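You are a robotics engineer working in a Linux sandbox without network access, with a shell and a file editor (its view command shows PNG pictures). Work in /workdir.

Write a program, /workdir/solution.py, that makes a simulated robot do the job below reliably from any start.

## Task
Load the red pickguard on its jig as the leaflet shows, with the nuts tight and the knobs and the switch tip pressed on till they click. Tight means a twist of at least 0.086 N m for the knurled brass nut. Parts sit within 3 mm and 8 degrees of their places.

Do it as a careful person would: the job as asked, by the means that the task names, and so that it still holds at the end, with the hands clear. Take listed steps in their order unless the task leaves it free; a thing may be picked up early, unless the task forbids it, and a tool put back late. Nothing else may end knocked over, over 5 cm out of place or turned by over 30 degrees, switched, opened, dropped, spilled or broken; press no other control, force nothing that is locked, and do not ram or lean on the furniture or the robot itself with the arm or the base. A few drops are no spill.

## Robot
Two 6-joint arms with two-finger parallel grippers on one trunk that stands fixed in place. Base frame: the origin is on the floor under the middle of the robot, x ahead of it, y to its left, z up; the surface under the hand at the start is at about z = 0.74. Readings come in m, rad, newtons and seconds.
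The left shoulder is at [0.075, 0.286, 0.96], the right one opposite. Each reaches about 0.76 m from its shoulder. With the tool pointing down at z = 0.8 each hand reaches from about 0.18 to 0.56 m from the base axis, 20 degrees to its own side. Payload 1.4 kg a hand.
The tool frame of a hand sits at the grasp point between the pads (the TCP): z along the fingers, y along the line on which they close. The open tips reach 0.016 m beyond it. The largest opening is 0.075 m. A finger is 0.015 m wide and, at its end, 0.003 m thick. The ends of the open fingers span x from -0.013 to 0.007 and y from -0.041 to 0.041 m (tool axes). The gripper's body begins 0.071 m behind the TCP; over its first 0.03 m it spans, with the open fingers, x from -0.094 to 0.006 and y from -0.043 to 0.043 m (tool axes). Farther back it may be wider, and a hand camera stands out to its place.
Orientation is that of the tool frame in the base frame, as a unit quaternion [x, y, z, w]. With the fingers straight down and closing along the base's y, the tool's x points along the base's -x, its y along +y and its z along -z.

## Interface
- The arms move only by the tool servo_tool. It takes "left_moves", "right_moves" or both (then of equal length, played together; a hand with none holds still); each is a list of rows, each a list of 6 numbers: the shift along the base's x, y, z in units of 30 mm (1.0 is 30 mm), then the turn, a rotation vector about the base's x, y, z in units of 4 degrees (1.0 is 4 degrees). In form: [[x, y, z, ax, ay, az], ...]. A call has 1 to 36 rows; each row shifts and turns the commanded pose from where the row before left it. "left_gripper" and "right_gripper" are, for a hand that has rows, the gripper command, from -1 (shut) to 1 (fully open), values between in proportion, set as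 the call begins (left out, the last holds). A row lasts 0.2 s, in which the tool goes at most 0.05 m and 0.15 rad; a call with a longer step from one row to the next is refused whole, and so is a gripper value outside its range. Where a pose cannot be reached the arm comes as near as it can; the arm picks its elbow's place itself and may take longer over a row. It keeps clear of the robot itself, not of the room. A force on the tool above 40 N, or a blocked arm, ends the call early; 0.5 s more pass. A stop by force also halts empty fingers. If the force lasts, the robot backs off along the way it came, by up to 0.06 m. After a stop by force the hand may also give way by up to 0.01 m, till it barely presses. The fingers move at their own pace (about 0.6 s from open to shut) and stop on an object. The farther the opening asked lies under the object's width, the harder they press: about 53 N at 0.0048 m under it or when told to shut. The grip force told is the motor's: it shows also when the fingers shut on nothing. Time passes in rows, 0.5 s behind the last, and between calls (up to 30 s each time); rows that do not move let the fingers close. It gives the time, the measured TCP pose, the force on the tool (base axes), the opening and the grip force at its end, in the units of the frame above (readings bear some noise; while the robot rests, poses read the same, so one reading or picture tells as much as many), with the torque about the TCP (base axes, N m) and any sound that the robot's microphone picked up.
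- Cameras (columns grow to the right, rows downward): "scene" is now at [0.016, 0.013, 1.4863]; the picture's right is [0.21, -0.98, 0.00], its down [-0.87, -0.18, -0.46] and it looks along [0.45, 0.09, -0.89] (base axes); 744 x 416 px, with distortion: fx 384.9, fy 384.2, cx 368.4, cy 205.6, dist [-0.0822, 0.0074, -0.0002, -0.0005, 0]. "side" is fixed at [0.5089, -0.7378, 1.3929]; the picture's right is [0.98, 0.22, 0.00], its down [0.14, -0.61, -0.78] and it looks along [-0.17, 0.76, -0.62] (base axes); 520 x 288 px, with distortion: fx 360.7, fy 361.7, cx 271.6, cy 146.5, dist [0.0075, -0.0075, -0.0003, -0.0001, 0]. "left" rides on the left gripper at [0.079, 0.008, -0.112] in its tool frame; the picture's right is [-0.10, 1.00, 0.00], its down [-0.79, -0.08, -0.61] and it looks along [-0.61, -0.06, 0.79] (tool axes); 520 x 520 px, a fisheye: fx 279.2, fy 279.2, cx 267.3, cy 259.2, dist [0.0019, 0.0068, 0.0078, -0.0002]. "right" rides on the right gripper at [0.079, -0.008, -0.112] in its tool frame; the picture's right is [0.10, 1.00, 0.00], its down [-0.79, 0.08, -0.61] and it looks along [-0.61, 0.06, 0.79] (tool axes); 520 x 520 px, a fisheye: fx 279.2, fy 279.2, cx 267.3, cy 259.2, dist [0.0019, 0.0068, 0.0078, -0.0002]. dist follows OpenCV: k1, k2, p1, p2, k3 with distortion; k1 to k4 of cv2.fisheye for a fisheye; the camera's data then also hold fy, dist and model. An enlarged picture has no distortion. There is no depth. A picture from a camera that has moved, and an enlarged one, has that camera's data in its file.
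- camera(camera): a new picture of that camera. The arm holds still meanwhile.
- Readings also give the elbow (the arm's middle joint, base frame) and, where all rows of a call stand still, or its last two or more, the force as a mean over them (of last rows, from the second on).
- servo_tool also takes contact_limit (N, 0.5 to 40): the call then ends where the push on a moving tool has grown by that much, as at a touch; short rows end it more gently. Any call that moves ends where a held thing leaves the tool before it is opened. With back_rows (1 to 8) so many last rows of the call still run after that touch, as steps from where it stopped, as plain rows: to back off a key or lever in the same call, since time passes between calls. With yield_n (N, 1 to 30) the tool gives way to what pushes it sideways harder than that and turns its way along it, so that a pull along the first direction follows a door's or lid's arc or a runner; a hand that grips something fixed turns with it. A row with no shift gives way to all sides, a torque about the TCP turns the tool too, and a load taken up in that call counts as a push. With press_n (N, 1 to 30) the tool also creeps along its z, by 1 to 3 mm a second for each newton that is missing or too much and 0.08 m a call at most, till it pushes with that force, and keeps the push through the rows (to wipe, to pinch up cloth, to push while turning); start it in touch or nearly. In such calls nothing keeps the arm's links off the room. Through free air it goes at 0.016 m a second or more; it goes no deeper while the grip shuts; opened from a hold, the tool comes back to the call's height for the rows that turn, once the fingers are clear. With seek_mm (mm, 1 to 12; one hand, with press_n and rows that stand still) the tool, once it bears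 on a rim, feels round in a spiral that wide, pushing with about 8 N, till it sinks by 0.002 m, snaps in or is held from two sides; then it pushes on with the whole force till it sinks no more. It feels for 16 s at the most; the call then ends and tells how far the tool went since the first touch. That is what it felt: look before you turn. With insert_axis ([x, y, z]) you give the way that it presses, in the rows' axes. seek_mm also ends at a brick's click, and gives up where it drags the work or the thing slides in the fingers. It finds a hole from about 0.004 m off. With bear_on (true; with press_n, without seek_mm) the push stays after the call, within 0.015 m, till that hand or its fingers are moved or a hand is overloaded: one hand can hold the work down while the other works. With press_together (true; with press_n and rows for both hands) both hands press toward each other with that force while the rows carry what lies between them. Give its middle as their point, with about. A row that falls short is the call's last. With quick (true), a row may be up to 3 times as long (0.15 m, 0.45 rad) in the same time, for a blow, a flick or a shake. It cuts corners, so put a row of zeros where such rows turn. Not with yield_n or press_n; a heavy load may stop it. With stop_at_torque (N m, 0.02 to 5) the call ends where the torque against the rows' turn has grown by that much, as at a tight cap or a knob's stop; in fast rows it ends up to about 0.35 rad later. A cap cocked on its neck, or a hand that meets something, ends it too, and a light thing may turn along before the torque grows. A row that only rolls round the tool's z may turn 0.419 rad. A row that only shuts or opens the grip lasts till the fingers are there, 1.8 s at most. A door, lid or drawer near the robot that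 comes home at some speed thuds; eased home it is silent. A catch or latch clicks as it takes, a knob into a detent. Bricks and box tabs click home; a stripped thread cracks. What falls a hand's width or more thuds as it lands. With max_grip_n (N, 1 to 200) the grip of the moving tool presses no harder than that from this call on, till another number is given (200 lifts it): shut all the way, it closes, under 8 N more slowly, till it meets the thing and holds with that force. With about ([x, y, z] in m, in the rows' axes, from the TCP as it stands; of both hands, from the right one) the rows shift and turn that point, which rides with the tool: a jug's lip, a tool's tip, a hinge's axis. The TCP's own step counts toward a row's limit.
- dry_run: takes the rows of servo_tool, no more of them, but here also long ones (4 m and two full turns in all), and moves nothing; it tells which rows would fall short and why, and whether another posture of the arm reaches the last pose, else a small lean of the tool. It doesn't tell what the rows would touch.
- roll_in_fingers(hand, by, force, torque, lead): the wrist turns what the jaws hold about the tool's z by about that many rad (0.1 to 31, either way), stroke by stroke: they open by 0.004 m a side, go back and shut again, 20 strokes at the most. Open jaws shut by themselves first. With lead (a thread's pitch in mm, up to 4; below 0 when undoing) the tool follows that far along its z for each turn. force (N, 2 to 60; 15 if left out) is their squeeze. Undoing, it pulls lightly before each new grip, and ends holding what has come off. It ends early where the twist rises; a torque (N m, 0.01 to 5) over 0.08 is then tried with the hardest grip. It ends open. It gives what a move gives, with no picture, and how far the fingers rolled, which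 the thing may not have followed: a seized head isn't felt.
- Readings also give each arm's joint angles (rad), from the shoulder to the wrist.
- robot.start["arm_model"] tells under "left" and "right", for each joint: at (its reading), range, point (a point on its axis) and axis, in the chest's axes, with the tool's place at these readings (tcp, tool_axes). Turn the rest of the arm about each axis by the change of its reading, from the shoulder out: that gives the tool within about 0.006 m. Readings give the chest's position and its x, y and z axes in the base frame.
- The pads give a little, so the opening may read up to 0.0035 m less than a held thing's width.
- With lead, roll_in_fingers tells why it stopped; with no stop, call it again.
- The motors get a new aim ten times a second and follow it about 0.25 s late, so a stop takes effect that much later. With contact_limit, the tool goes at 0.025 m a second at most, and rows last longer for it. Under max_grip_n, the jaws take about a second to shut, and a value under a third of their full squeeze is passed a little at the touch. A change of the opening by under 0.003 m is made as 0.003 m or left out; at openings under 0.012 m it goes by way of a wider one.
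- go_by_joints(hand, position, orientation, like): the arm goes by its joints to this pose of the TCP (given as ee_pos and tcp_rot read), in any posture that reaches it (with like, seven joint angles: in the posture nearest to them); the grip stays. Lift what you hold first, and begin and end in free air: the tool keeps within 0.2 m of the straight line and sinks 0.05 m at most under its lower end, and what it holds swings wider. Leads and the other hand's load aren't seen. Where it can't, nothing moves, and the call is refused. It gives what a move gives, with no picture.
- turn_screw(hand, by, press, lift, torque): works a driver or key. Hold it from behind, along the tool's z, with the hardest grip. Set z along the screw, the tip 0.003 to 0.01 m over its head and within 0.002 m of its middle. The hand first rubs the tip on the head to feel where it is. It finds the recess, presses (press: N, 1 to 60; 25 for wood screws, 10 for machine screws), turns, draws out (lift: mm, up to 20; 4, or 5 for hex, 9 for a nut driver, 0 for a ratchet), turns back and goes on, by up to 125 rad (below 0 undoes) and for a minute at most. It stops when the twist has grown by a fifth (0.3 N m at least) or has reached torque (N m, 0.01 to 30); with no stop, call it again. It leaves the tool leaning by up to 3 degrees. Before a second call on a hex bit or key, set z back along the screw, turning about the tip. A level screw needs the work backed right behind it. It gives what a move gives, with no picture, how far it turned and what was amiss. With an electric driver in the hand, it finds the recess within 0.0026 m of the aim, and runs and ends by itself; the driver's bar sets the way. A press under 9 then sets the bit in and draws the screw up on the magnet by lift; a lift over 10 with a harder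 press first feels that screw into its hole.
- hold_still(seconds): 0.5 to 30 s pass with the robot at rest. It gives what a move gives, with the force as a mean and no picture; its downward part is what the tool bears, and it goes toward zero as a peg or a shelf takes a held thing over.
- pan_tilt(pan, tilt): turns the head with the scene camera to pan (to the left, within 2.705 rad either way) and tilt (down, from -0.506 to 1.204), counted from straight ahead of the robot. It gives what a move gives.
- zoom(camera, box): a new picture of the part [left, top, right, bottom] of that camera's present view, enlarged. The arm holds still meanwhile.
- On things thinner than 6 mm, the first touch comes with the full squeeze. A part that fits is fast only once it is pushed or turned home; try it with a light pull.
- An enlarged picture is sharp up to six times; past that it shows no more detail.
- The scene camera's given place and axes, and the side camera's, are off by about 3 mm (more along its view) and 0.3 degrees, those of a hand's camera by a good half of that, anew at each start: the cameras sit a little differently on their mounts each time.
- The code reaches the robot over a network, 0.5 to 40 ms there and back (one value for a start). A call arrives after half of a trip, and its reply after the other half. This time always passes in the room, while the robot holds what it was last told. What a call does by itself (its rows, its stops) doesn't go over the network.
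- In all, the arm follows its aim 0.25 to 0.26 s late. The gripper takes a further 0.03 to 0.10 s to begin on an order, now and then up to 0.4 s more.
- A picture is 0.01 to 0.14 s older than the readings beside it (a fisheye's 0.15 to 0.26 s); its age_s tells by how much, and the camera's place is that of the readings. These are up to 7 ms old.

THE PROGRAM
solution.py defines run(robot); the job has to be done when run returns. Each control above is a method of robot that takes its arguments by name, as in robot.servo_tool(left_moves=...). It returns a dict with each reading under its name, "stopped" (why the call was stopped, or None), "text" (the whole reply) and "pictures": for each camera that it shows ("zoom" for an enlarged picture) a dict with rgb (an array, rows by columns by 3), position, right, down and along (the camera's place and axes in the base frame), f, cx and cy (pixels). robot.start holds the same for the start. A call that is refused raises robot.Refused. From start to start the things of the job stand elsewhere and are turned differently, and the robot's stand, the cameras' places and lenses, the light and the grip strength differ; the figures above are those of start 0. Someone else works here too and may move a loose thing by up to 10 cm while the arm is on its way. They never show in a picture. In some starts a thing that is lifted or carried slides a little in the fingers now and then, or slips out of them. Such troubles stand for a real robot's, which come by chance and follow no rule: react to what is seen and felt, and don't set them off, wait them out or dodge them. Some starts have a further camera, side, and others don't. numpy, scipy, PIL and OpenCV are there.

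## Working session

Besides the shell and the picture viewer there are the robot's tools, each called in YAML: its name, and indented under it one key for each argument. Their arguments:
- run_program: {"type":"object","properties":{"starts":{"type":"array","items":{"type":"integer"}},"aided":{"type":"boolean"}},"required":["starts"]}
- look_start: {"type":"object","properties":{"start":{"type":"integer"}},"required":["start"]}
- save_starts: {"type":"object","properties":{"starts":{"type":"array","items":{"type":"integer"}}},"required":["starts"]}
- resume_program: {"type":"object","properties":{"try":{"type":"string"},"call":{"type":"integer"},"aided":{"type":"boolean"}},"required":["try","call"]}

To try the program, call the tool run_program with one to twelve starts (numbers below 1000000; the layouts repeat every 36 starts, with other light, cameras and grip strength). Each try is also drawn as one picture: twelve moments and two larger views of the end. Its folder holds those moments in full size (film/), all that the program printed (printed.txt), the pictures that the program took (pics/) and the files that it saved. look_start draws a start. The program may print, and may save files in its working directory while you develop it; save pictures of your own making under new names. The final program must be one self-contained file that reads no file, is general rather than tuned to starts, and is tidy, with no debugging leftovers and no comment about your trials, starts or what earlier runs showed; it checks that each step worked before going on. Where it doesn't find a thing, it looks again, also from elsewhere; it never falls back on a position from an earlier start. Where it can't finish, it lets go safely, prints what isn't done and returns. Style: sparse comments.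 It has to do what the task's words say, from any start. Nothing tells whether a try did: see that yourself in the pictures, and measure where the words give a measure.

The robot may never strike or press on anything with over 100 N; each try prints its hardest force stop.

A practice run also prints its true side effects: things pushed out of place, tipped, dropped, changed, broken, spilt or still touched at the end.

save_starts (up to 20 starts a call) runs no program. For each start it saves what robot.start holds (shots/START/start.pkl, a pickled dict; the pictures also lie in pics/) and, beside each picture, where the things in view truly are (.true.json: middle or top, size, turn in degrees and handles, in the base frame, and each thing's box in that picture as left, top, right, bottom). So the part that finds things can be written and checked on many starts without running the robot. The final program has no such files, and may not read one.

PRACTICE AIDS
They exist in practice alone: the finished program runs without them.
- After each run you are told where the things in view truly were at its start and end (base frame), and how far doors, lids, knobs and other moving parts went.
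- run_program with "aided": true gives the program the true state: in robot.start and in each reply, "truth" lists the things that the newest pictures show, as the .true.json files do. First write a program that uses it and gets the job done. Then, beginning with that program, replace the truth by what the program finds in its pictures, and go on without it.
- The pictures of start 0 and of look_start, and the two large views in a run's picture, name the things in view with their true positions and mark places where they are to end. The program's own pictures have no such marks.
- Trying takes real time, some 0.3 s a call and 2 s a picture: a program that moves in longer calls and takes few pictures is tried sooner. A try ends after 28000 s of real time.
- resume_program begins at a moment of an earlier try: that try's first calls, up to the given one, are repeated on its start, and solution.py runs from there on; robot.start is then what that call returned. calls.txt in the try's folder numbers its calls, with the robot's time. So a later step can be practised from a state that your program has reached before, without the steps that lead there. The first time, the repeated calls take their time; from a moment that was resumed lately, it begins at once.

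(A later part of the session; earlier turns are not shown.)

run_program:
  starts: [72,74,78,83,84,87,39,40,41,43,45,46]

```text
start 72: the program ran to its end; ended at 892 s after 486 calls; force stops 0; side effects: none; picture: runs/038_start72/film.png
truly, at the start (base frame, m): red pickguard middle [0.335, 0.334, 0.763], turned -89.0 degrees; bare single coil middle [0.489, -0.122, 0.749], turned -69.0 degrees; cream coil cover middle [0.674, -0.242, 0.749], turned 7.0 degrees; new potentiometer middle [0.387, -0.071, 0.758], turned 92.0 degrees; bare single coil middle [0.433, -0.094, 0.749], turned -97.0 degrees; cream coil cover middle [0.468, -0.241, 0.749], turned -102.0 degrees; new potentiometer middle [0.18, -0.272, 0.758], turned -175.0 degrees; bare single coil middle [0.295, -0.294, 0.749], turned 91.0 degrees; cream coil cover middle [0.355, -0.145, 0.749], turned -92.0 degrees; new potentiometer middle [0.402, -0.261, 0.758], turned -156.0 degrees; green blade switch middle [0.195, 0.403, 0.763], turned -89.0 degrees; knurled brass nut middle [0.251, -0.253, 0.742], turned -164.0 degrees; chrome dome knob middle [0.316, -0.182, 0.749], turned -19.0 degrees; knurled brass nut middle [0.194, -0.032, 0.742], turned 162.0 degrees; chrome dome knob middle [0.25, -0.185, 0.749], turned -86.0 degrees; knurled brass nut middle [0.17, -0.149, 0.742], turned 170.0 degrees
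truly, at the end (base frame, m): red pickguard middle [0.335, 0.334, 0.763], turned -89.0 degrees; bare single coil middle [0.334, 0.119, 0.771], turned -100.0 degrees; cream coil cover middle [0.335, 0.119, 0.774], turned 80.0 degrees; new potentiometer middle [0.29, 0.032, 0.78], turned -90.0 degrees; bare single coil middle [0.395, 0.119, 0.771], turned -90.0 degrees; cream coil cover middle [0.394, 0.119, 0.774], turned 91.0 degrees; new potentiometer middle [0.335, 0.043, 0.78], turned -92.0 degrees; bare single coil middle [0.454, 0.12, 0.771], turned 90.0 degrees; cream coil cover middle [0.454, 0.12, 0.774], turned -90.0 degrees; new potentiometer middle [0.255, 0.006, 0.78], turned -89.0 degrees; green blade switch middle [0.195, 0.403, 0.763], turned -89.0 degrees; knurled brass nut middle [0.251, -0.253, 0.742], turned -164.0 degrees; chrome dome knob middle [0.316, -0.182, 0.749], turned -19.0 degrees; knurled brass nut middle [0.194, -0.032, 0.742], turned 162.0 degrees; chrome dome knob middle [0.25, -0.185, 0.749], turned -86.0 degrees; knurled brass nut middle [0.17, -0.149, 0.742], turned 170.0 degrees
388 Trouble: the switch is not where it was
404 Trouble: the switch is not where it was
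420 Trouble: the switch is not where it was
436 Trouble: the switch is not where it was
452 Trouble: the switch is not where it was
468 Trouble: the switch is not where it was
484 Trouble: the switch is not where it was
484 Stopped: the switch is not where it was
486 Not done: switch, pickguard, nut, nut, nut, knob, knob, knob, switch tip
486 892 real 936 cpu 225

start 74: the program ran to its end; ended at 1214 s after 940 calls; force stops 0; side effects: none; picture: runs/038_start74/film.png
truly, at the start (base frame, m): red pickguard middle [0.461, 0.425, 0.763], turned -85.0 degrees; bare single coil middle [0.565, 0.009, 0.749], turned -112.0 degrees; cream coil cover middle [0.74, -0.095, 0.749], turned 71.0 degrees; new potentiometer middle [0.275, 0.084, 0.758], turned -39.0 degrees; bare single coil middle [0.545, -0.102, 0.749], turned 164.0 degrees; cream coil cover middle [0.395, -0.191, 0.749], turned 0.0 degrees; new potentiometer middle [0.66, -0.087, 0.758], turned -77.0 degrees; bare single coil middle [0.482, -0.004, 0.749], turned -87.0 degrees; cream coil cover middle [0.534, -0.186, 0.749], turned 167.0 degrees; new potentiometer middle [0.362, -0.04, 0.758], turned 126.0 degrees; green blade switch middle [0.315, 0.485, 0.763], turned -85.0 degrees; knurled brass nut middle [0.425, 0.028, 0.742], turned -96.0 degrees; chrome dome knob middle [0.451, -0.078, 0.749], turned -75.0 degrees; knurled brass nut middle [0.288, 0.19, 0.742], turned 142.0 degrees; chrome dome knob middle [0.352, -0.098, 0.749], turned 168.0 degrees; knurled brass nut middle [0.381, 0.005, 0.742], turned -125.0 degrees
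truly, at the end (base frame, m): red pickguard middle [0.471, 0.185, 0.782], turned -90.0 degrees; bare single coil middle [0.434, 0.219, 0.771], turned -100.0 degrees; cream coil cover middle [0.434, 0.22, 0.774], turned 80.0 degrees; new potentiometer middle [0.435, 0.143, 0.78], turned -93.0 degrees; bare single coil middle [0.494, 0.22, 0.771], turned 90.0 degrees; cream coil cover middle [0.554, 0.22, 0.774], turned -90.0 degrees; new potentiometer middle [0.355, 0.107, 0.78], turned -90.0 degrees; bare single coil middle [0.554, 0.22, 0.771], turned -90.0 degrees; cream coil cover middle [0.494, 0.22, 0.774], turned 90.0 degrees; new potentiometer middle [0.39, 0.133, 0.78], turned -92.0 degrees; green blade switch middle [0.486, 0.127, 0.769], turned -140.0 degrees; knurled brass nut middle [0.425, 0.028, 0.742], turned -96.0 degrees; chrome dome knob middle [0.451, -0.078, 0.749], turned -75.0 degrees; knurled brass nut middle [0.288, 0.19, 0.742], turned 142.0 degrees; chrome dome knob middle [0.352, -0.098, 0.749], turned 168.0 degrees; knurled brass nut middle [0.381, 0.005, 0.742], turned -125.0 degrees
707 Trouble: the pot does not go into its place
807 Trouble: the fingers did not close on the pickguard
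832 Trouble: the fingers did not close on the pickguard
908 Trouble: the pickguard does not sit in its place
917 Trouble: the fingers did not close on the pickguard
ind.colour
           ~~~~~~~~~~~~~~~~~~~~~~~~~~~~~~~~~~~~~~~^~~~~~~~~~~~~~~~~~~
TypeError: unsupported operand type(s) for -: 'float' and 'NoneType'

940 1214 real 1126 cpu 148

start 78: the program ran to its end; ended at 2216 s after 1387 calls; force stops 0; side effects: none; picture: runs/038_start78/film.png
truly, at the start (base frame, m): red pickguard middle [0.422, 0.332, 0.763], turned -90.0 degrees; bare single coil middle [0.538, -0.105, 0.749], turned -90.0 degrees; cream coil cover middle [0.623, -0.239, 0.749], turned -86.0 degrees; new potentiometer middle [0.353, -0.122, 0.758], turned 93.0 degrees; bare single coil middle [0.571, -0.225, 0.749], turned -115.0 degrees; cream coil cover middle [0.487, -0.245, 0.749], turned -109.0 degrees; new potentiometer middle [0.384, -0.293, 0.758], turned 117.0 degrees; bare single coil middle [0.46, -0.121, 0.749], turned 29.0 degrees; cream coil cover middle [0.314, -0.289, 0.749], turned 105.0 degrees; new potentiometer middle [0.281, -0.044, 0.758], turned 49.0 degrees; green blade switch middle [0.216, 0.121, 0.763], turned -69.0 degrees; knurled brass nut middle [0.384, -0.215, 0.742], turned -79.0 degrees; chrome dome knob middle [0.418, -0.232, 0.749], turned -14.0 degrees; knurled brass nut middle [0.214, -0.066, 0.742], turned 53.0 degrees; chrome dome knob middle [0.315, -0.181, 0.749], turned -102.0 degrees; knurled brass nut middle [0.433, -0.188, 0.742], turned 137.0 degrees
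truly, at the end (base frame, m): red pickguard middle [0.423, 0.084, 0.777], turned -90.0 degrees; bare single coil middle [0.445, 0.119, 0.771], turned -91.0 degrees; cream coil cover middle [0.385, 0.119, 0.774], turned -100.0 degrees; new potentiometer middle [0.34, 0.033, 0.78], turned -93.0 degrees; bare single coil middle [0.385, 0.119, 0.771], turned -100.0 degrees; cream coil cover middle [0.446, 0.119, 0.774], turned -90.0 degrees; new potentiometer middle [0.305, 0.007, 0.78], turned -91.0 degrees; bare single coil middle [0.506, 0.119, 0.771], turned 90.0 degrees; cream coil cover middle [0.506, 0.119, 0.774], turned 90.0 degrees; new potentiometer middle [0.385, 0.042, 0.78], turned -91.0 degrees; green blade switch middle [0.437, 0.027, 0.769], turned -140.0 degrees; knurled brass nut middle [0.34, 0.036, 0.781], turned 11.0 degrees; chrome dome knob middle [0.305, 0.01, 0.793], turned 32.0 degrees; knurled brass nut middle [0.385, 0.046, 0.781], turned 67.0 degrees; chrome dome knob middle [0.34, 0.036, 0.793], turned -71.0 degrees; knurled brass nut middle [0.305, 0.01, 0.781], turned -82.0 degrees
73 Trouble: the left arm was stopped
861 Trouble: the fingers did not close on the nut
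1289 Trouble: the fingers did not close on the switch tip
1314 Trouble: the fingers did not close on the switch tip
1387 Done: the pickguard is loaded.
1387 2216 real 2110 cpu 269

start 83: the program ran to its end; ended at 255 s after 129 calls; force stops 0; side effects: none; picture: runs/038_start83/film.png
truly, at the start (base frame, m): red pickguard middle [0.435, 0.378, 0.763], turned -89.0 degrees; bare single coil middle [0.535, -0.014, 0.749], turned -26.0 degrees; cream coil cover middle [0.602, -0.132, 0.749], turned 6.0 degrees; new potentiometer middle [0.231, 0.159, 0.758], turned 31.0 degrees; bare single coil middle [0.502, -0.202, 0.749], turned -141.0 degrees; cream coil cover middle [0.395, -0.07, 0.749], turned -19.0 degrees; new potentiometer middle [0.235, 0.071, 0.758], turned 34.0 degrees; bare single coil middle [0.602, -0.21, 0.749], turned -78.0 degrees; cream coil cover middle [0.422, -0.219, 0.749], turned -82.0 degrees; new potentiometer middle [0.716, -0.117, 0.758], turned -111.0 degrees; green blade switch middle [0.257, 0.311, 0.763], turned 64.0 degrees; knurled brass nut middle [0.469, -0.093, 0.742], turned -36.0 degrees; chrome dome knob middle [0.377, -0.149, 0.749], turned 151.0 degrees; knurled brass nut middle [0.237, 0.225, 0.742], turned 139.0 degrees; chrome dome knob middle [0.209, -0.145, 0.749], turned -103.0 degrees; knurled brass nut middle [0.345, -0.188, 0.742], turned -77.0 degrees
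truly, at the end (base frame, m): red pickguard middle [0.435, 0.378, 0.763], turned -89.0 degrees; bare single coil middle [0.535, -0.014, 0.749], turned -26.0 degrees; cream coil cover middle [0.602, -0.132, 0.749], turned 6.0 degrees; new potentiometer middle [0.231, 0.159, 0.758], turned 31.0 degrees; bare single coil middle [0.504, 0.169, 0.771], turned -90.0 degrees; cream coil cover middle [0.395, -0.07, 0.749], turned -19.0 degrees; new potentiometer middle [0.235, 0.071, 0.758], turned 34.0 degrees; bare single coil middle [0.602, -0.21, 0.749], turned -78.0 degrees; cream coil cover middle [0.422, -0.219, 0.749], turned -82.0 degrees; new potentiometer middle [0.716, -0.117, 0.758], turned -111.0 degrees; green blade switch middle [0.257, 0.311, 0.763], turned 64.0 degrees; knurled brass nut middle [0.469, -0.093, 0.742], turned -36.0 degrees; chrome dome knob middle [0.377, -0.149, 0.749], turned 151.0 degrees; knurled brass nut middle [0.237, 0.225, 0.742], turned 139.0 degrees; chrome dome knob middle [0.209, -0.145, 0.749], turned -103.0 degrees; knurled brass nut middle [0.262, -0.239, 0.742], turned -81.0 degrees
99 Trouble: the left arm was stopped
103 Trouble: the left arm was stopped
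107 Trouble: the left arm was stopped
111 Trouble: the left arm was stopped
115 Trouble: the left arm was stopped
119 Trouble: the left arm was stopped
123 Trouble: the left arm was stopped
123 Stopped: the left arm was stopped
127 Trouble: the left arm was stopped
129 Not done: coil, coil, coil, cover, cover, cover, pot, pot, pot, switch, pickguard, nut, nut, nut, knob, knob, knob, switch tip
129 255 real 270 cpu 36

start 84: the program ran to its end; ended at 2537 s after 1742 calls; force stops 1, the hardest at 40 N; side effects: none; picture: runs/038_start84/film.png
truly, at the start (base frame, m): red pickguard middle [0.416, 0.27, 0.763], turned -80.0 degrees; bare single coil middle [0.554, -0.155, 0.749], turned -97.0 degrees; cream coil cover middle [0.497, -0.235, 0.749], turned -15.0 degrees; new potentiometer middle [0.335, -0.22, 0.758], turned -176.0 degrees; bare single coil middle [0.51, -0.143, 0.749], turned -91.0 degrees; cream coil cover middle [0.615, -0.297, 0.749], turned 12.0 degrees; new potentiometer middle [0.282, -0.342, 0.758], turned -173.0 degrees; bare single coil middle [0.388, -0.142, 0.749], turned -101.0 degrees; cream coil cover middle [0.536, -0.315, 0.749], turned -98.0 degrees; new potentiometer middle [0.417, -0.244, 0.758], turned -14.0 degrees; green blade switch middle [0.23, 0.261, 0.763], turned 79.0 degrees; knurled brass nut middle [0.307, -0.269, 0.742], turned 135.0 degrees; chrome dome knob middle [0.323, -0.177, 0.749], turned -62.0 degrees; knurled brass nut middle [0.24, 0.08, 0.742], turned -55.0 degrees; chrome dome knob middle [0.569, -0.238, 0.749], turned -125.0 degrees; knurled brass nut middle [0.288, -0.188, 0.742], turned 21.0 degrees
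truly, at the end (base frame, m): red pickguard middle [0.422, 0.035, 0.777], turned -90.0 degrees; bare single coil middle [0.385, 0.069, 0.771], turned -100.0 degrees; cream coil cover middle [0.505, 0.07, 0.774], turned 90.0 degrees; new potentiometer middle [0.34, -0.017, 0.78], turned -93.0 degrees; bare single coil middle [0.445, 0.069, 0.771], turned -91.0 degrees; cream coil cover middle [0.385, 0.069, 0.774], turned 80.0 degrees; new potentiometer middle [0.385, -0.007, 0.78], turned -93.0 degrees; bare single coil middle [0.505, 0.07, 0.771], turned -91.0 degrees; cream coil cover middle [0.445, 0.069, 0.774], turned 90.0 degrees; new potentiometer middle [0.305, -0.043, 0.78], turned -93.0 degrees; green blade switch middle [0.437, -0.023, 0.769], turned -140.0 degrees; knurled brass nut middle [0.305, -0.04, 0.781], turned 54.0 degrees; chrome dome knob middle [0.341, -0.014, 0.793], turned -48.0 degrees; knurled brass nut middle [0.385, -0.004, 0.781], turned 14.0 degrees; chrome dome knob middle [0.305, -0.04, 0.793], turned 146.0 degrees; knurled brass nut middle [0.341, -0.014, 0.781], turned -160.0 degrees
1294 Trouble: the fingers did not close on the nut
1742 Done: the pickguard is loaded.
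1742 2538 real 2652 cpu 136

start 87: the program ran to its end; ended at 2157 s after 1600 calls; force stops 0; side effects: none; picture: runs/038_start87/film.png
truly, at the start (base frame, m): red pickguard middle [0.525, 0.278, 0.763], turned -92.0 degrees; bare single coil middle [0.658, -0.178, 0.749], turned -87.0 degrees; cream coil cover middle [0.719, -0.333, 0.749], turned 75.0 degrees; new potentiometer middle [0.324, 0.095, 0.758], turned 129.0 degrees; bare single coil middle [0.557, -0.151, 0.749], turned -88.0 degrees; cream coil cover middle [0.618, -0.312, 0.749], turned 44.0 degrees; new potentiometer middle [0.506, -0.191, 0.758], turned 31.0 degrees; bare single coil middle [0.425, -0.14, 0.749], turned -112.0 degrees; cream coil cover middle [0.607, -0.219, 0.749], turned -73.0 degrees; new potentiometer middle [0.325, -0.039, 0.758], turned 24.0 degrees; green blade switch middle [0.345, 0.292, 0.763], turned -73.0 degrees; knurled brass nut middle [0.543, -0.285, 0.742], turned -150.0 degrees; chrome dome knob middle [0.428, -0.239, 0.749], turned -170.0 degrees; knurled brass nut middle [0.444, -0.285, 0.742], turned 19.0 degrees; chrome dome knob middle [0.347, -0.338, 0.749], turned 77.0 degrees; knurled brass nut middle [0.319, -0.236, 0.742], turned -50.0 degrees
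truly, at the end (base frame, m): red pickguard middle [0.522, 0.034, 0.777], turned -90.0 degrees; bare single coil middle [0.485, 0.069, 0.771], turned -101.0 degrees; cream coil cover middle [0.485, 0.069, 0.774], turned 80.0 degrees; new potentiometer middle [0.44, -0.017, 0.78], turned -93.0 degrees; bare single coil middle [0.545, 0.069, 0.771], turned -90.0 degrees; cream coil cover middle [0.545, 0.069, 0.774], turned 90.0 degrees; new potentiometer middle [0.405, -0.043, 0.78], turned -93.0 degrees; bare single coil middle [0.605, 0.069, 0.771], turned -91.0 degrees; cream coil cover middle [0.605, 0.07, 0.774], turned -90.0 degrees; new potentiometer middle [0.485, -0.007, 0.78], turned -94.0 degrees; green blade switch middle [0.537, -0.024, 0.769], turned -140.0 degrees; knurled brass nut middle [0.405, -0.04, 0.781], turned -32.0 degrees; chrome dome knob middle [0.44, -0.014, 0.793], turned -140.0 degrees; knurled brass nut middle [0.44, -0.014, 0.781], turned 159.0 degrees; chrome dome knob middle [0.486, -0.004, 0.793], turned 154.0 degrees; knurled brass nut middle [0.486, -0.004, 0.781], turned 179.0 degrees
78 Trouble: the left arm was stopped on its way
738 Trouble: the fingers did not close on the nut
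848 Trouble: the fingers did not close on the nut
1494 Trouble: the left arm was stopped
1500 Trouble: the switch tip is not where it was
1600 Done: the pickguard is loaded.
1600 2157 real 1941 cpu 142

start 39: the program ran to its end; ended at 1837 s after 793 calls; force stops 0; side effects: none; picture: runs/038_start39/film.png
truly, at the start (base frame, m): red pickguard middle [0.471, 0.296, 0.763], turned -86.0 degrees; bare single coil middle [0.594, -0.142, 0.749], turned -96.0 degrees; cream coil cover middle [0.569, -0.278, 0.749], turned 89.0 degrees; new potentiometer middle [0.62, -0.217, 0.758], turned 160.0 degrees; bare single coil middle [0.536, -0.153, 0.749], turned -75.0 degrees; cream coil cover middle [0.62, -0.338, 0.749], turned 117.0 degrees; new potentiometer middle [0.438, -0.181, 0.758], turned -170.0 degrees; bare single coil middle [0.674, -0.241, 0.749], turned -88.0 degrees; cream coil cover middle [0.51, -0.282, 0.749], turned -72.0 degrees; new potentiometer middle [0.274, -0.041, 0.758], turned -34.0 degrees; green blade switch middle [0.287, 0.372, 0.763], turned 126.0 degrees; knurled brass nut middle [0.344, -0.091, 0.742], turned 167.0 degrees; chrome dome knob middle [0.42, -0.253, 0.749], turned 99.0 degrees; chrome dome knob middle [0.345, -0.306, 0.749], turned -103.0 degrees; knurled brass nut middle [0.432, -0.107, 0.742], turned 127.0 degrees; chrome dome knob middle [0.288, -0.322, 0.749], turned 77.0 degrees
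truly, at the end (base frame, m): red pickguard middle [0.471, 0.296, 0.763], turned -86.0 degrees; bare single coil middle [0.494, 0.069, 0.771], turned -90.0 degrees; cream coil cover middle [0.494, 0.069, 0.774], turned 90.0 degrees; new potentiometer middle [0.358, -0.04, 0.783], turned -85.0 degrees; bare single coil middle [0.555, 0.069, 0.771], turned -90.0 degrees; cream coil cover middle [0.435, 0.069, 0.774], turned -99.0 degrees; new potentiometer middle [0.39, -0.017, 0.78], turned -89.0 degrees; bare single coil middle [0.435, 0.069, 0.771], turned -99.0 degrees; cream coil cover middle [0.555, 0.07, 0.774], turned 90.0 degrees; new potentiometer middle [0.435, -0.007, 0.78], turned -93.0 degrees; green blade switch middle [0.287, 0.372, 0.763], turned 126.0 degrees; knurled brass nut middle [0.344, -0.091, 0.742], turned 167.0 degrees; chrome dome knob middle [0.42, -0.253, 0.749], turned 99.0 degrees; chrome dome knob middle [0.345, -0.306, 0.749], turned -103.0 degrees; knurled brass nut middle [0.432, -0.107, 0.742], turned 127.0 degrees; chrome dome knob middle [0.288, -0.322, 0.749], turned 77.0 degrees
97 Trouble: the coil is not where it was
433 Trouble: the pot does not sit in its place
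436 Trouble: the pot is not where it was
503 Trouble: the pot is not where it was
580 Trouble: the pot is not where it was
645 Trouble: the pot is not where it was
713 Trouble: the pot is not where it was
791 Trouble: the pot is not where it was
791 Stopped: the pot is not where it was
793 Not done: pot, switch, pickguard, nut, nut, nut, knob, knob, knob, switch tip
793 1837 real 1578 cpu 459

start 40: the program ran to its end; ended at 2059 s after 1407 calls; force stops 0; side effects: none; picture: runs/038_start40/film.png
truly, at the start (base frame, m): red pickguard middle [0.476, 0.254, 0.763], turned -96.0 degrees; bare single coil middle [0.61, -0.137, 0.749], turned 95.0 degrees; cream coil cover middle [0.295, -0.072, 0.749], turned 62.0 degrees; new potentiometer middle [0.504, -0.182, 0.758], turned -162.0 degrees; bare single coil middle [0.399, -0.218, 0.749], turned 30.0 degrees; cream coil cover middle [0.485, -0.26, 0.749], turned -103.0 degrees; new potentiometer middle [0.315, -0.338, 0.758], turned 8.0 degrees; bare single coil middle [0.4, -0.318, 0.749], turned -45.0 degrees; cream coil cover middle [0.597, -0.275, 0.749], turned -174.0 degrees; new potentiometer middle [0.378, -0.119, 0.758], turned 137.0 degrees; green blade switch middle [0.278, 0.125, 0.763], turned 25.0 degrees; knurled brass nut middle [0.531, -0.313, 0.742], turned -39.0 degrees; chrome dome knob middle [0.559, -0.204, 0.749], turned -117.0 degrees; chrome dome knob middle [0.265, -0.171, 0.749], turned 37.0 degrees; knurled brass nut middle [0.291, 0.048, 0.742], turned -72.0 degrees; chrome dome knob middle [0.262, -0.298, 0.749], turned -41.0 degrees
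truly, at the end (base frame, m): red pickguard middle [0.472, 0.034, 0.777], turned -90.0 degrees; bare single coil middle [0.435, 0.069, 0.771], turned 80.0 degrees; cream coil cover middle [0.555, 0.069, 0.774], turned -91.0 degrees; new potentiometer middle [0.355, -0.043, 0.78], turned -93.0 degrees; bare single coil middle [0.555, 0.068, 0.771], turned 89.0 degrees; cream coil cover middle [0.495, 0.068, 0.774], turned -90.0 degrees; new potentiometer middle [0.435, -0.007, 0.78], turned -90.0 degrees; bare single coil middle [0.495, 0.069, 0.771], turned 90.0 degrees; cream coil cover middle [0.435, 0.069, 0.774], turned -100.0 degrees; new potentiometer middle [0.39, -0.017, 0.78], turned -92.0 degrees; green blade switch middle [0.487, -0.023, 0.769], turned -140.0 degrees; knurled brass nut middle [0.39, -0.014, 0.781], turned -40.0 degrees; chrome dome knob middle [0.355, -0.04, 0.793], turned 156.0 degrees; chrome dome knob middle [0.39, -0.014, 0.793], turned -36.0 degrees; knurled brass nut middle [0.435, -0.004, 0.781], turned 4.0 degrees; chrome dome knob middle [0.435, -0.004, 0.793], turned -12.0 degrees
342 Trouble: the pot is not where it was
486 Trouble: the left arm was stopped
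1314 Trouble: the switch tip does not click
1317 Trouble: the switch tip is not where it was
1407 Done: the pickguard is loaded.
1407 2059 real 1885 cpu 133

start 41: the program ran to its end; ended at 403 s after 185 calls; force stops 0; side effects: none; picture: runs/038_start41/film.png
truly, at the start (base frame, m): red pickguard middle [0.382, 0.466, 0.763], turned -92.0 degrees; bare single coil middle [0.463, -0.194, 0.749], turned 176.0 degrees; cream coil cover middle [0.472, -0.109, 0.749], turned -98.0 degrees; new potentiometer middle [0.491, -0.037, 0.758], turned 51.0 degrees; bare single coil middle [0.577, -0.126, 0.749], turned 144.0 degrees; cream coil cover middle [0.315, -0.019, 0.749], turned -173.0 degrees; new potentiometer middle [0.193, -0.162, 0.758], turned 85.0 degrees; bare single coil middle [0.367, 0.048, 0.749], turned -2.0 degrees; cream coil cover middle [0.359, -0.176, 0.749], turned -118.0 degrees; new potentiometer middle [0.404, -0.009, 0.758], turned 61.0 degrees; green blade switch middle [0.174, 0.515, 0.763], turned 43.0 degrees; knurled brass nut middle [0.428, -0.134, 0.742], turned 12.0 degrees; chrome dome knob middle [0.248, -0.18, 0.749], turned 65.0 degrees; knurled brass nut middle [0.284, 0.037, 0.742], turned 142.0 degrees; chrome dome knob middle [0.571, -0.045, 0.749], turned -32.0 degrees; knurled brass nut middle [0.261, -0.082, 0.742], turned 155.0 degrees
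truly, at the end (base frame, m): red pickguard middle [0.382, 0.466, 0.763], turned -92.0 degrees; bare single coil middle [0.395, 0.218, 0.771], turned -90.0 degrees; cream coil cover middle [0.472, -0.109, 0.749], turned -98.0 degrees; new potentiometer middle [0.491, -0.037, 0.758], turned 51.0 degrees; bare single coil middle [0.336, 0.219, 0.771], turned -100.0 degrees; cream coil cover middle [0.315, -0.019, 0.749], turned -173.0 degrees; new potentiometer middle [0.193, -0.162, 0.758], turned 85.0 degrees; bare single coil middle [0.454, 0.219, 0.771], turned -90.0 degrees; cream coil cover middle [0.359, -0.176, 0.749], turned -118.0 degrees; new potentiometer middle [0.404, -0.009, 0.758], turned 61.0 degrees; green blade switch middle [0.174, 0.515, 0.763], turned 43.0 degrees; knurled brass nut middle [0.428, -0.134, 0.742], turned 12.0 degrees; chrome dome knob middle [0.248, -0.18, 0.749], turned 65.0 degrees; knurled brass nut middle [0.284, 0.037, 0.742], turned 142.0 degrees; chrome dome knob middle [0.571, -0.045, 0.749], turned -32.0 degrees; knurled brass nut middle [0.261, -0.082, 0.742], turned 155.0 degrees
164 Trouble: there is no clear way for the right arm
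167 Trouble: there is no clear way for the right arm
170 Trouble: there is no clear way for the right arm
173 Trouble: there is no clear way for the right arm
176 Trouble: there is no clear way for the right arm
179 Trouble: there is no clear way for the right arm
182 Trouble: there is no clear way for the right arm
182 Stopped: there is no clear way for the right arm
185 Trouble: there is no clear way for the right arm
185 Not done: cover, cover, cover, pot, pot, pot, switch, pickguard, nut, nut, nut, knob, knob, knob, switch tip
185 403 real 424 cpu 77

start 43: the program ran to its end; ended at 1657 s after 1178 calls; force stops 0; side effects: none; picture: runs/038_start43/film.png
truly, at the start (base frame, m): red pickguard middle [0.422, 0.232, 0.763], turned -90.0 degrees; bare single coil middle [0.464, -0.174, 0.749], turned -161.0 degrees; cream coil cover middle [0.361, -0.31, 0.749], turned -3.0 degrees; new potentiometer middle [0.24, -0.075, 0.758], turned 118.0 degrees; bare single coil middle [0.676, -0.303, 0.749], turned -73.0 degrees; cream coil cover middle [0.551, -0.389, 0.749], turned 147.0 degrees; new potentiometer middle [0.366, -0.174, 0.758], turned 42.0 degrees; bare single coil middle [0.445, -0.356, 0.749], turned -83.0 degrees; cream coil cover middle [0.357, -0.247, 0.749], turned 118.0 degrees; new potentiometer middle [0.231, -0.134, 0.758], turned 5.0 degrees; green blade switch middle [0.242, 0.218, 0.763], turned 133.0 degrees; knurled brass nut middle [0.259, 0.111, 0.742], turned -11.0 degrees; chrome dome knob middle [0.367, -0.382, 0.749], turned 103.0 degrees; knurled brass nut middle [0.422, -0.226, 0.742], turned -160.0 degrees; chrome dome knob middle [0.273, -0.354, 0.749], turned 100.0 degrees; knurled brass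 nut middle [0.297, -0.162, 0.742], turned 34.0 degrees
truly, at the end (base frame, m): red pickguard middle [0.423, -0.016, 0.777], turned -90.0 degrees; bare single coil middle [0.445, 0.019, 0.771], turned -91.0 degrees; cream coil cover middle [0.446, 0.019, 0.774], turned 89.0 degrees; new potentiometer middle [0.34, -0.067, 0.78], turned -92.0 degrees; bare single coil middle [0.385, 0.019, 0.771], turned -100.0 degrees; cream coil cover middle [0.386, 0.019, 0.774], turned -101.0 degrees; new potentiometer middle [0.305, -0.094, 0.78], turned -91.0 degrees; bare single coil middle [0.505, 0.018, 0.771], turned 89.0 degrees; cream coil cover middle [0.506, 0.018, 0.774], turned -91.0 degrees; new potentiometer middle [0.385, -0.057, 0.78], turned -92.0 degrees; green blade switch middle [0.436, -0.073, 0.769], turned 40.0 degrees; knurled brass nut middle [0.385, -0.054, 0.781], turned -46.0 degrees; chrome dome knob middle [0.34, -0.064, 0.793], turned 42.0 degrees; knurled brass nut middle [0.305, -0.09, 0.781], turned -79.0 degrees; chrome dome knob middle [0.385, -0.054, 0.793], turned 129.0 degrees; knurled brass nut middle [0.34, -0.064, 0.781], turned 162.0 degrees
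889 Trouble: the fingers did not close on the nut
1178 Done: the pickguard is loaded.
1178 1657 real 1656 cpu 97

start 45: the program ran to its end; ended at 388 s after 276 calls; force stops 0; side effects: none; picture: runs/038_start45/film.png
truly, at the start (base frame, m): red pickguard middle [0.519, 0.225, 0.763], turned -81.0 degrees; bare single coil middle [0.598, -0.203, 0.749], turned -98.0 degrees; cream coil cover middle [0.726, -0.347, 0.749], turned -92.0 degrees; new potentiometer middle [0.332, -0.112, 0.758], turned 82.0 degrees; bare single coil middle [0.537, -0.193, 0.749], turned -87.0 degrees; cream coil cover middle [0.53, -0.282, 0.749], turned 34.0 degrees; new potentiometer middle [0.322, 0.002, 0.758], turned 154.0 degrees; bare single coil middle [0.453, -0.298, 0.749], turned -101.0 degrees; cream coil cover middle [0.603, -0.394, 0.749], turned 1.0 degrees; new potentiometer middle [0.372, -0.351, 0.758], turned 1.0 degrees; green blade switch middle [0.324, 0.256, 0.763], turned -120.0 degrees; knurled brass nut middle [0.326, -0.364, 0.742], turned -88.0 degrees; chrome dome knob middle [0.402, -0.284, 0.749], turned 42.0 degrees; knurled brass nut middle [0.339, 0.068, 0.742], turned -36.0 degrees; chrome dome knob middle [0.436, -0.163, 0.749], turned 74.0 degrees; chrome dome knob middle [0.499, -0.186, 0.749], turned 95.0 degrees
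truly, at the end (base frame, m): red pickguard middle [0.519, 0.225, 0.763], turned -81.0 degrees; bare single coil middle [0.485, 0.019, 0.771], turned -100.0 degrees; cream coil cover middle [0.726, -0.347, 0.749], turned -92.0 degrees; new potentiometer middle [0.332, -0.112, 0.758], turned 82.0 degrees; bare single coil middle [0.545, 0.018, 0.771], turned -90.0 degrees; cream coil cover middle [0.604, 0.019, 0.774], turned 91.0 degrees; new potentiometer middle [0.322, 0.002, 0.758], turned 154.0 degrees; bare single coil middle [0.605, 0.019, 0.771], turned -89.0 degrees; cream coil cover middle [0.6, -0.403, 0.749], turned 0.0 degrees; new potentiometer middle [0.372, -0.351, 0.758], turned 1.0 degrees; green blade switch middle [0.324, 0.256, 0.763], turned -120.0 degrees; knurled brass nut middle [0.326, -0.364, 0.742], turned -88.0 degrees; chrome dome knob middle [0.402, -0.284, 0.749], turned 42.0 degrees; knurled brass nut middle [0.339, 0.068, 0.742], turned -36.0 degrees; chrome dome knob middle [0.436, -0.163, 0.749], turned 74.0 degrees; chrome dome knob middle [0.499, -0.186, 0.749], turned 95.0 degrees
123 Trouble: the right arm was stopped
127 Trouble: the right arm was stopped
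131 Trouble: the right arm was stopped
135 Trouble: the right arm was stopped
139 Trouble: the right arm was stopped
143 Trouble: the right arm was stopped
247 Trouble: the right arm was stopped
251 Trouble: the right arm was stopped
255 Trouble: the right arm was stopped
259 Trouble: the right arm was stopped
263 Trouble: the right arm was stopped
267 Trouble: the right arm was stopped
271 Trouble: the right arm was stopped
271 Stopped: the right arm was stopped
275 Trouble: the right arm was stopped
276 Not done: cover, cover, pot, pot, pot, switch, pickguard, nut, nut, nut, knob, knob, knob, switch tip
276 388 real 380 cpu 43

start 46: the program ran to its end; ended at 2631 s after 2104 calls; force stops 0; side effects: none; picture: runs/038_start46/film.png
truly, at the start (base frame, m): red pickguard middle [0.425, 0.381, 0.763], turned -80.0 degrees; bare single coil middle [0.681, -0.147, 0.749], turned 119.0 degrees; cream coil cover middle [0.349, -0.023, 0.749], turned -91.0 degrees; new potentiometer middle [0.235, 0.182, 0.758], turned -163.0 degrees; bare single coil middle [0.533, -0.026, 0.749], turned 141.0 degrees; cream coil cover middle [0.479, -0.181, 0.749], turned -115.0 degrees; new potentiometer middle [0.385, -0.244, 0.758], turned -165.0 degrees; bare single coil middle [0.42, -0.051, 0.749], turned -86.0 degrees; cream coil cover middle [0.326, -0.167, 0.749], turned 3.0 degrees; new potentiometer middle [0.361, -0.091, 0.758], turned -169.0 degrees; green blade switch middle [0.225, 0.262, 0.763], turned 119.0 degrees; knurled brass nut middle [0.23, 0.0, 0.742], turned 102.0 degrees; chrome dome knob middle [0.238, -0.244, 0.749], turned -85.0 degrees; knurled brass nut middle [0.238, -0.201, 0.742], turned 57.0 degrees; chrome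 dome knob middle [0.577, -0.118, 0.749], turned -116.0 degrees; knurled brass nut middle [0.312, -0.11, 0.742], turned 170.0 degrees
truly, at the end (base frame, m): red pickguard middle [0.422, 0.135, 0.777], turned -90.0 degrees; bare single coil middle [0.385, 0.169, 0.771], turned 80.0 degrees; cream coil cover middle [0.445, 0.169, 0.774], turned -90.0 degrees; new potentiometer middle [0.385, 0.093, 0.78], turned -93.0 degrees; bare single coil middle [0.445, 0.169, 0.771], turned 89.0 degrees; cream coil cover middle [0.385, 0.169, 0.774], turned -100.0 degrees; new potentiometer middle [0.305, 0.057, 0.78], turned -92.0 degrees; bare single coil middle [0.505, 0.169, 0.771], turned -91.0 degrees; cream coil cover middle [0.505, 0.169, 0.774], turned -90.0 degrees; new potentiometer middle [0.34, 0.083, 0.78], turned -93.0 degrees; green blade switch middle [0.436, 0.077, 0.769], turned 40.0 degrees; knurled brass nut middle [0.385, 0.096, 0.781], turned 155.0 degrees; chrome dome knob middle [0.34, 0.086, 0.793], turned -176.0 degrees; knurled brass nut middle [0.34, 0.086, 0.781], turned 42.0 degrees; chrome dome knob middle [0.305, 0.06, 0.793], turned -40.0 degrees; knurled brass nut middle [0.305, 0.06, 0.781], turned 150.0 degrees
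892 Trouble: the fingers did not close on the nut
1412 Trouble: the knob does not go into its place
1582 Trouble: the switch tip does not click
1585 Trouble: the switch tip is not where it was
1632 Trouble: the switch tip does not click
1635 Trouble: the switch tip is not where it was
1907 Trouble: the switch tip does not go into its place
2104 Done: the pickguard is loaded.
2104 2631 real 2423 cpu 176
```

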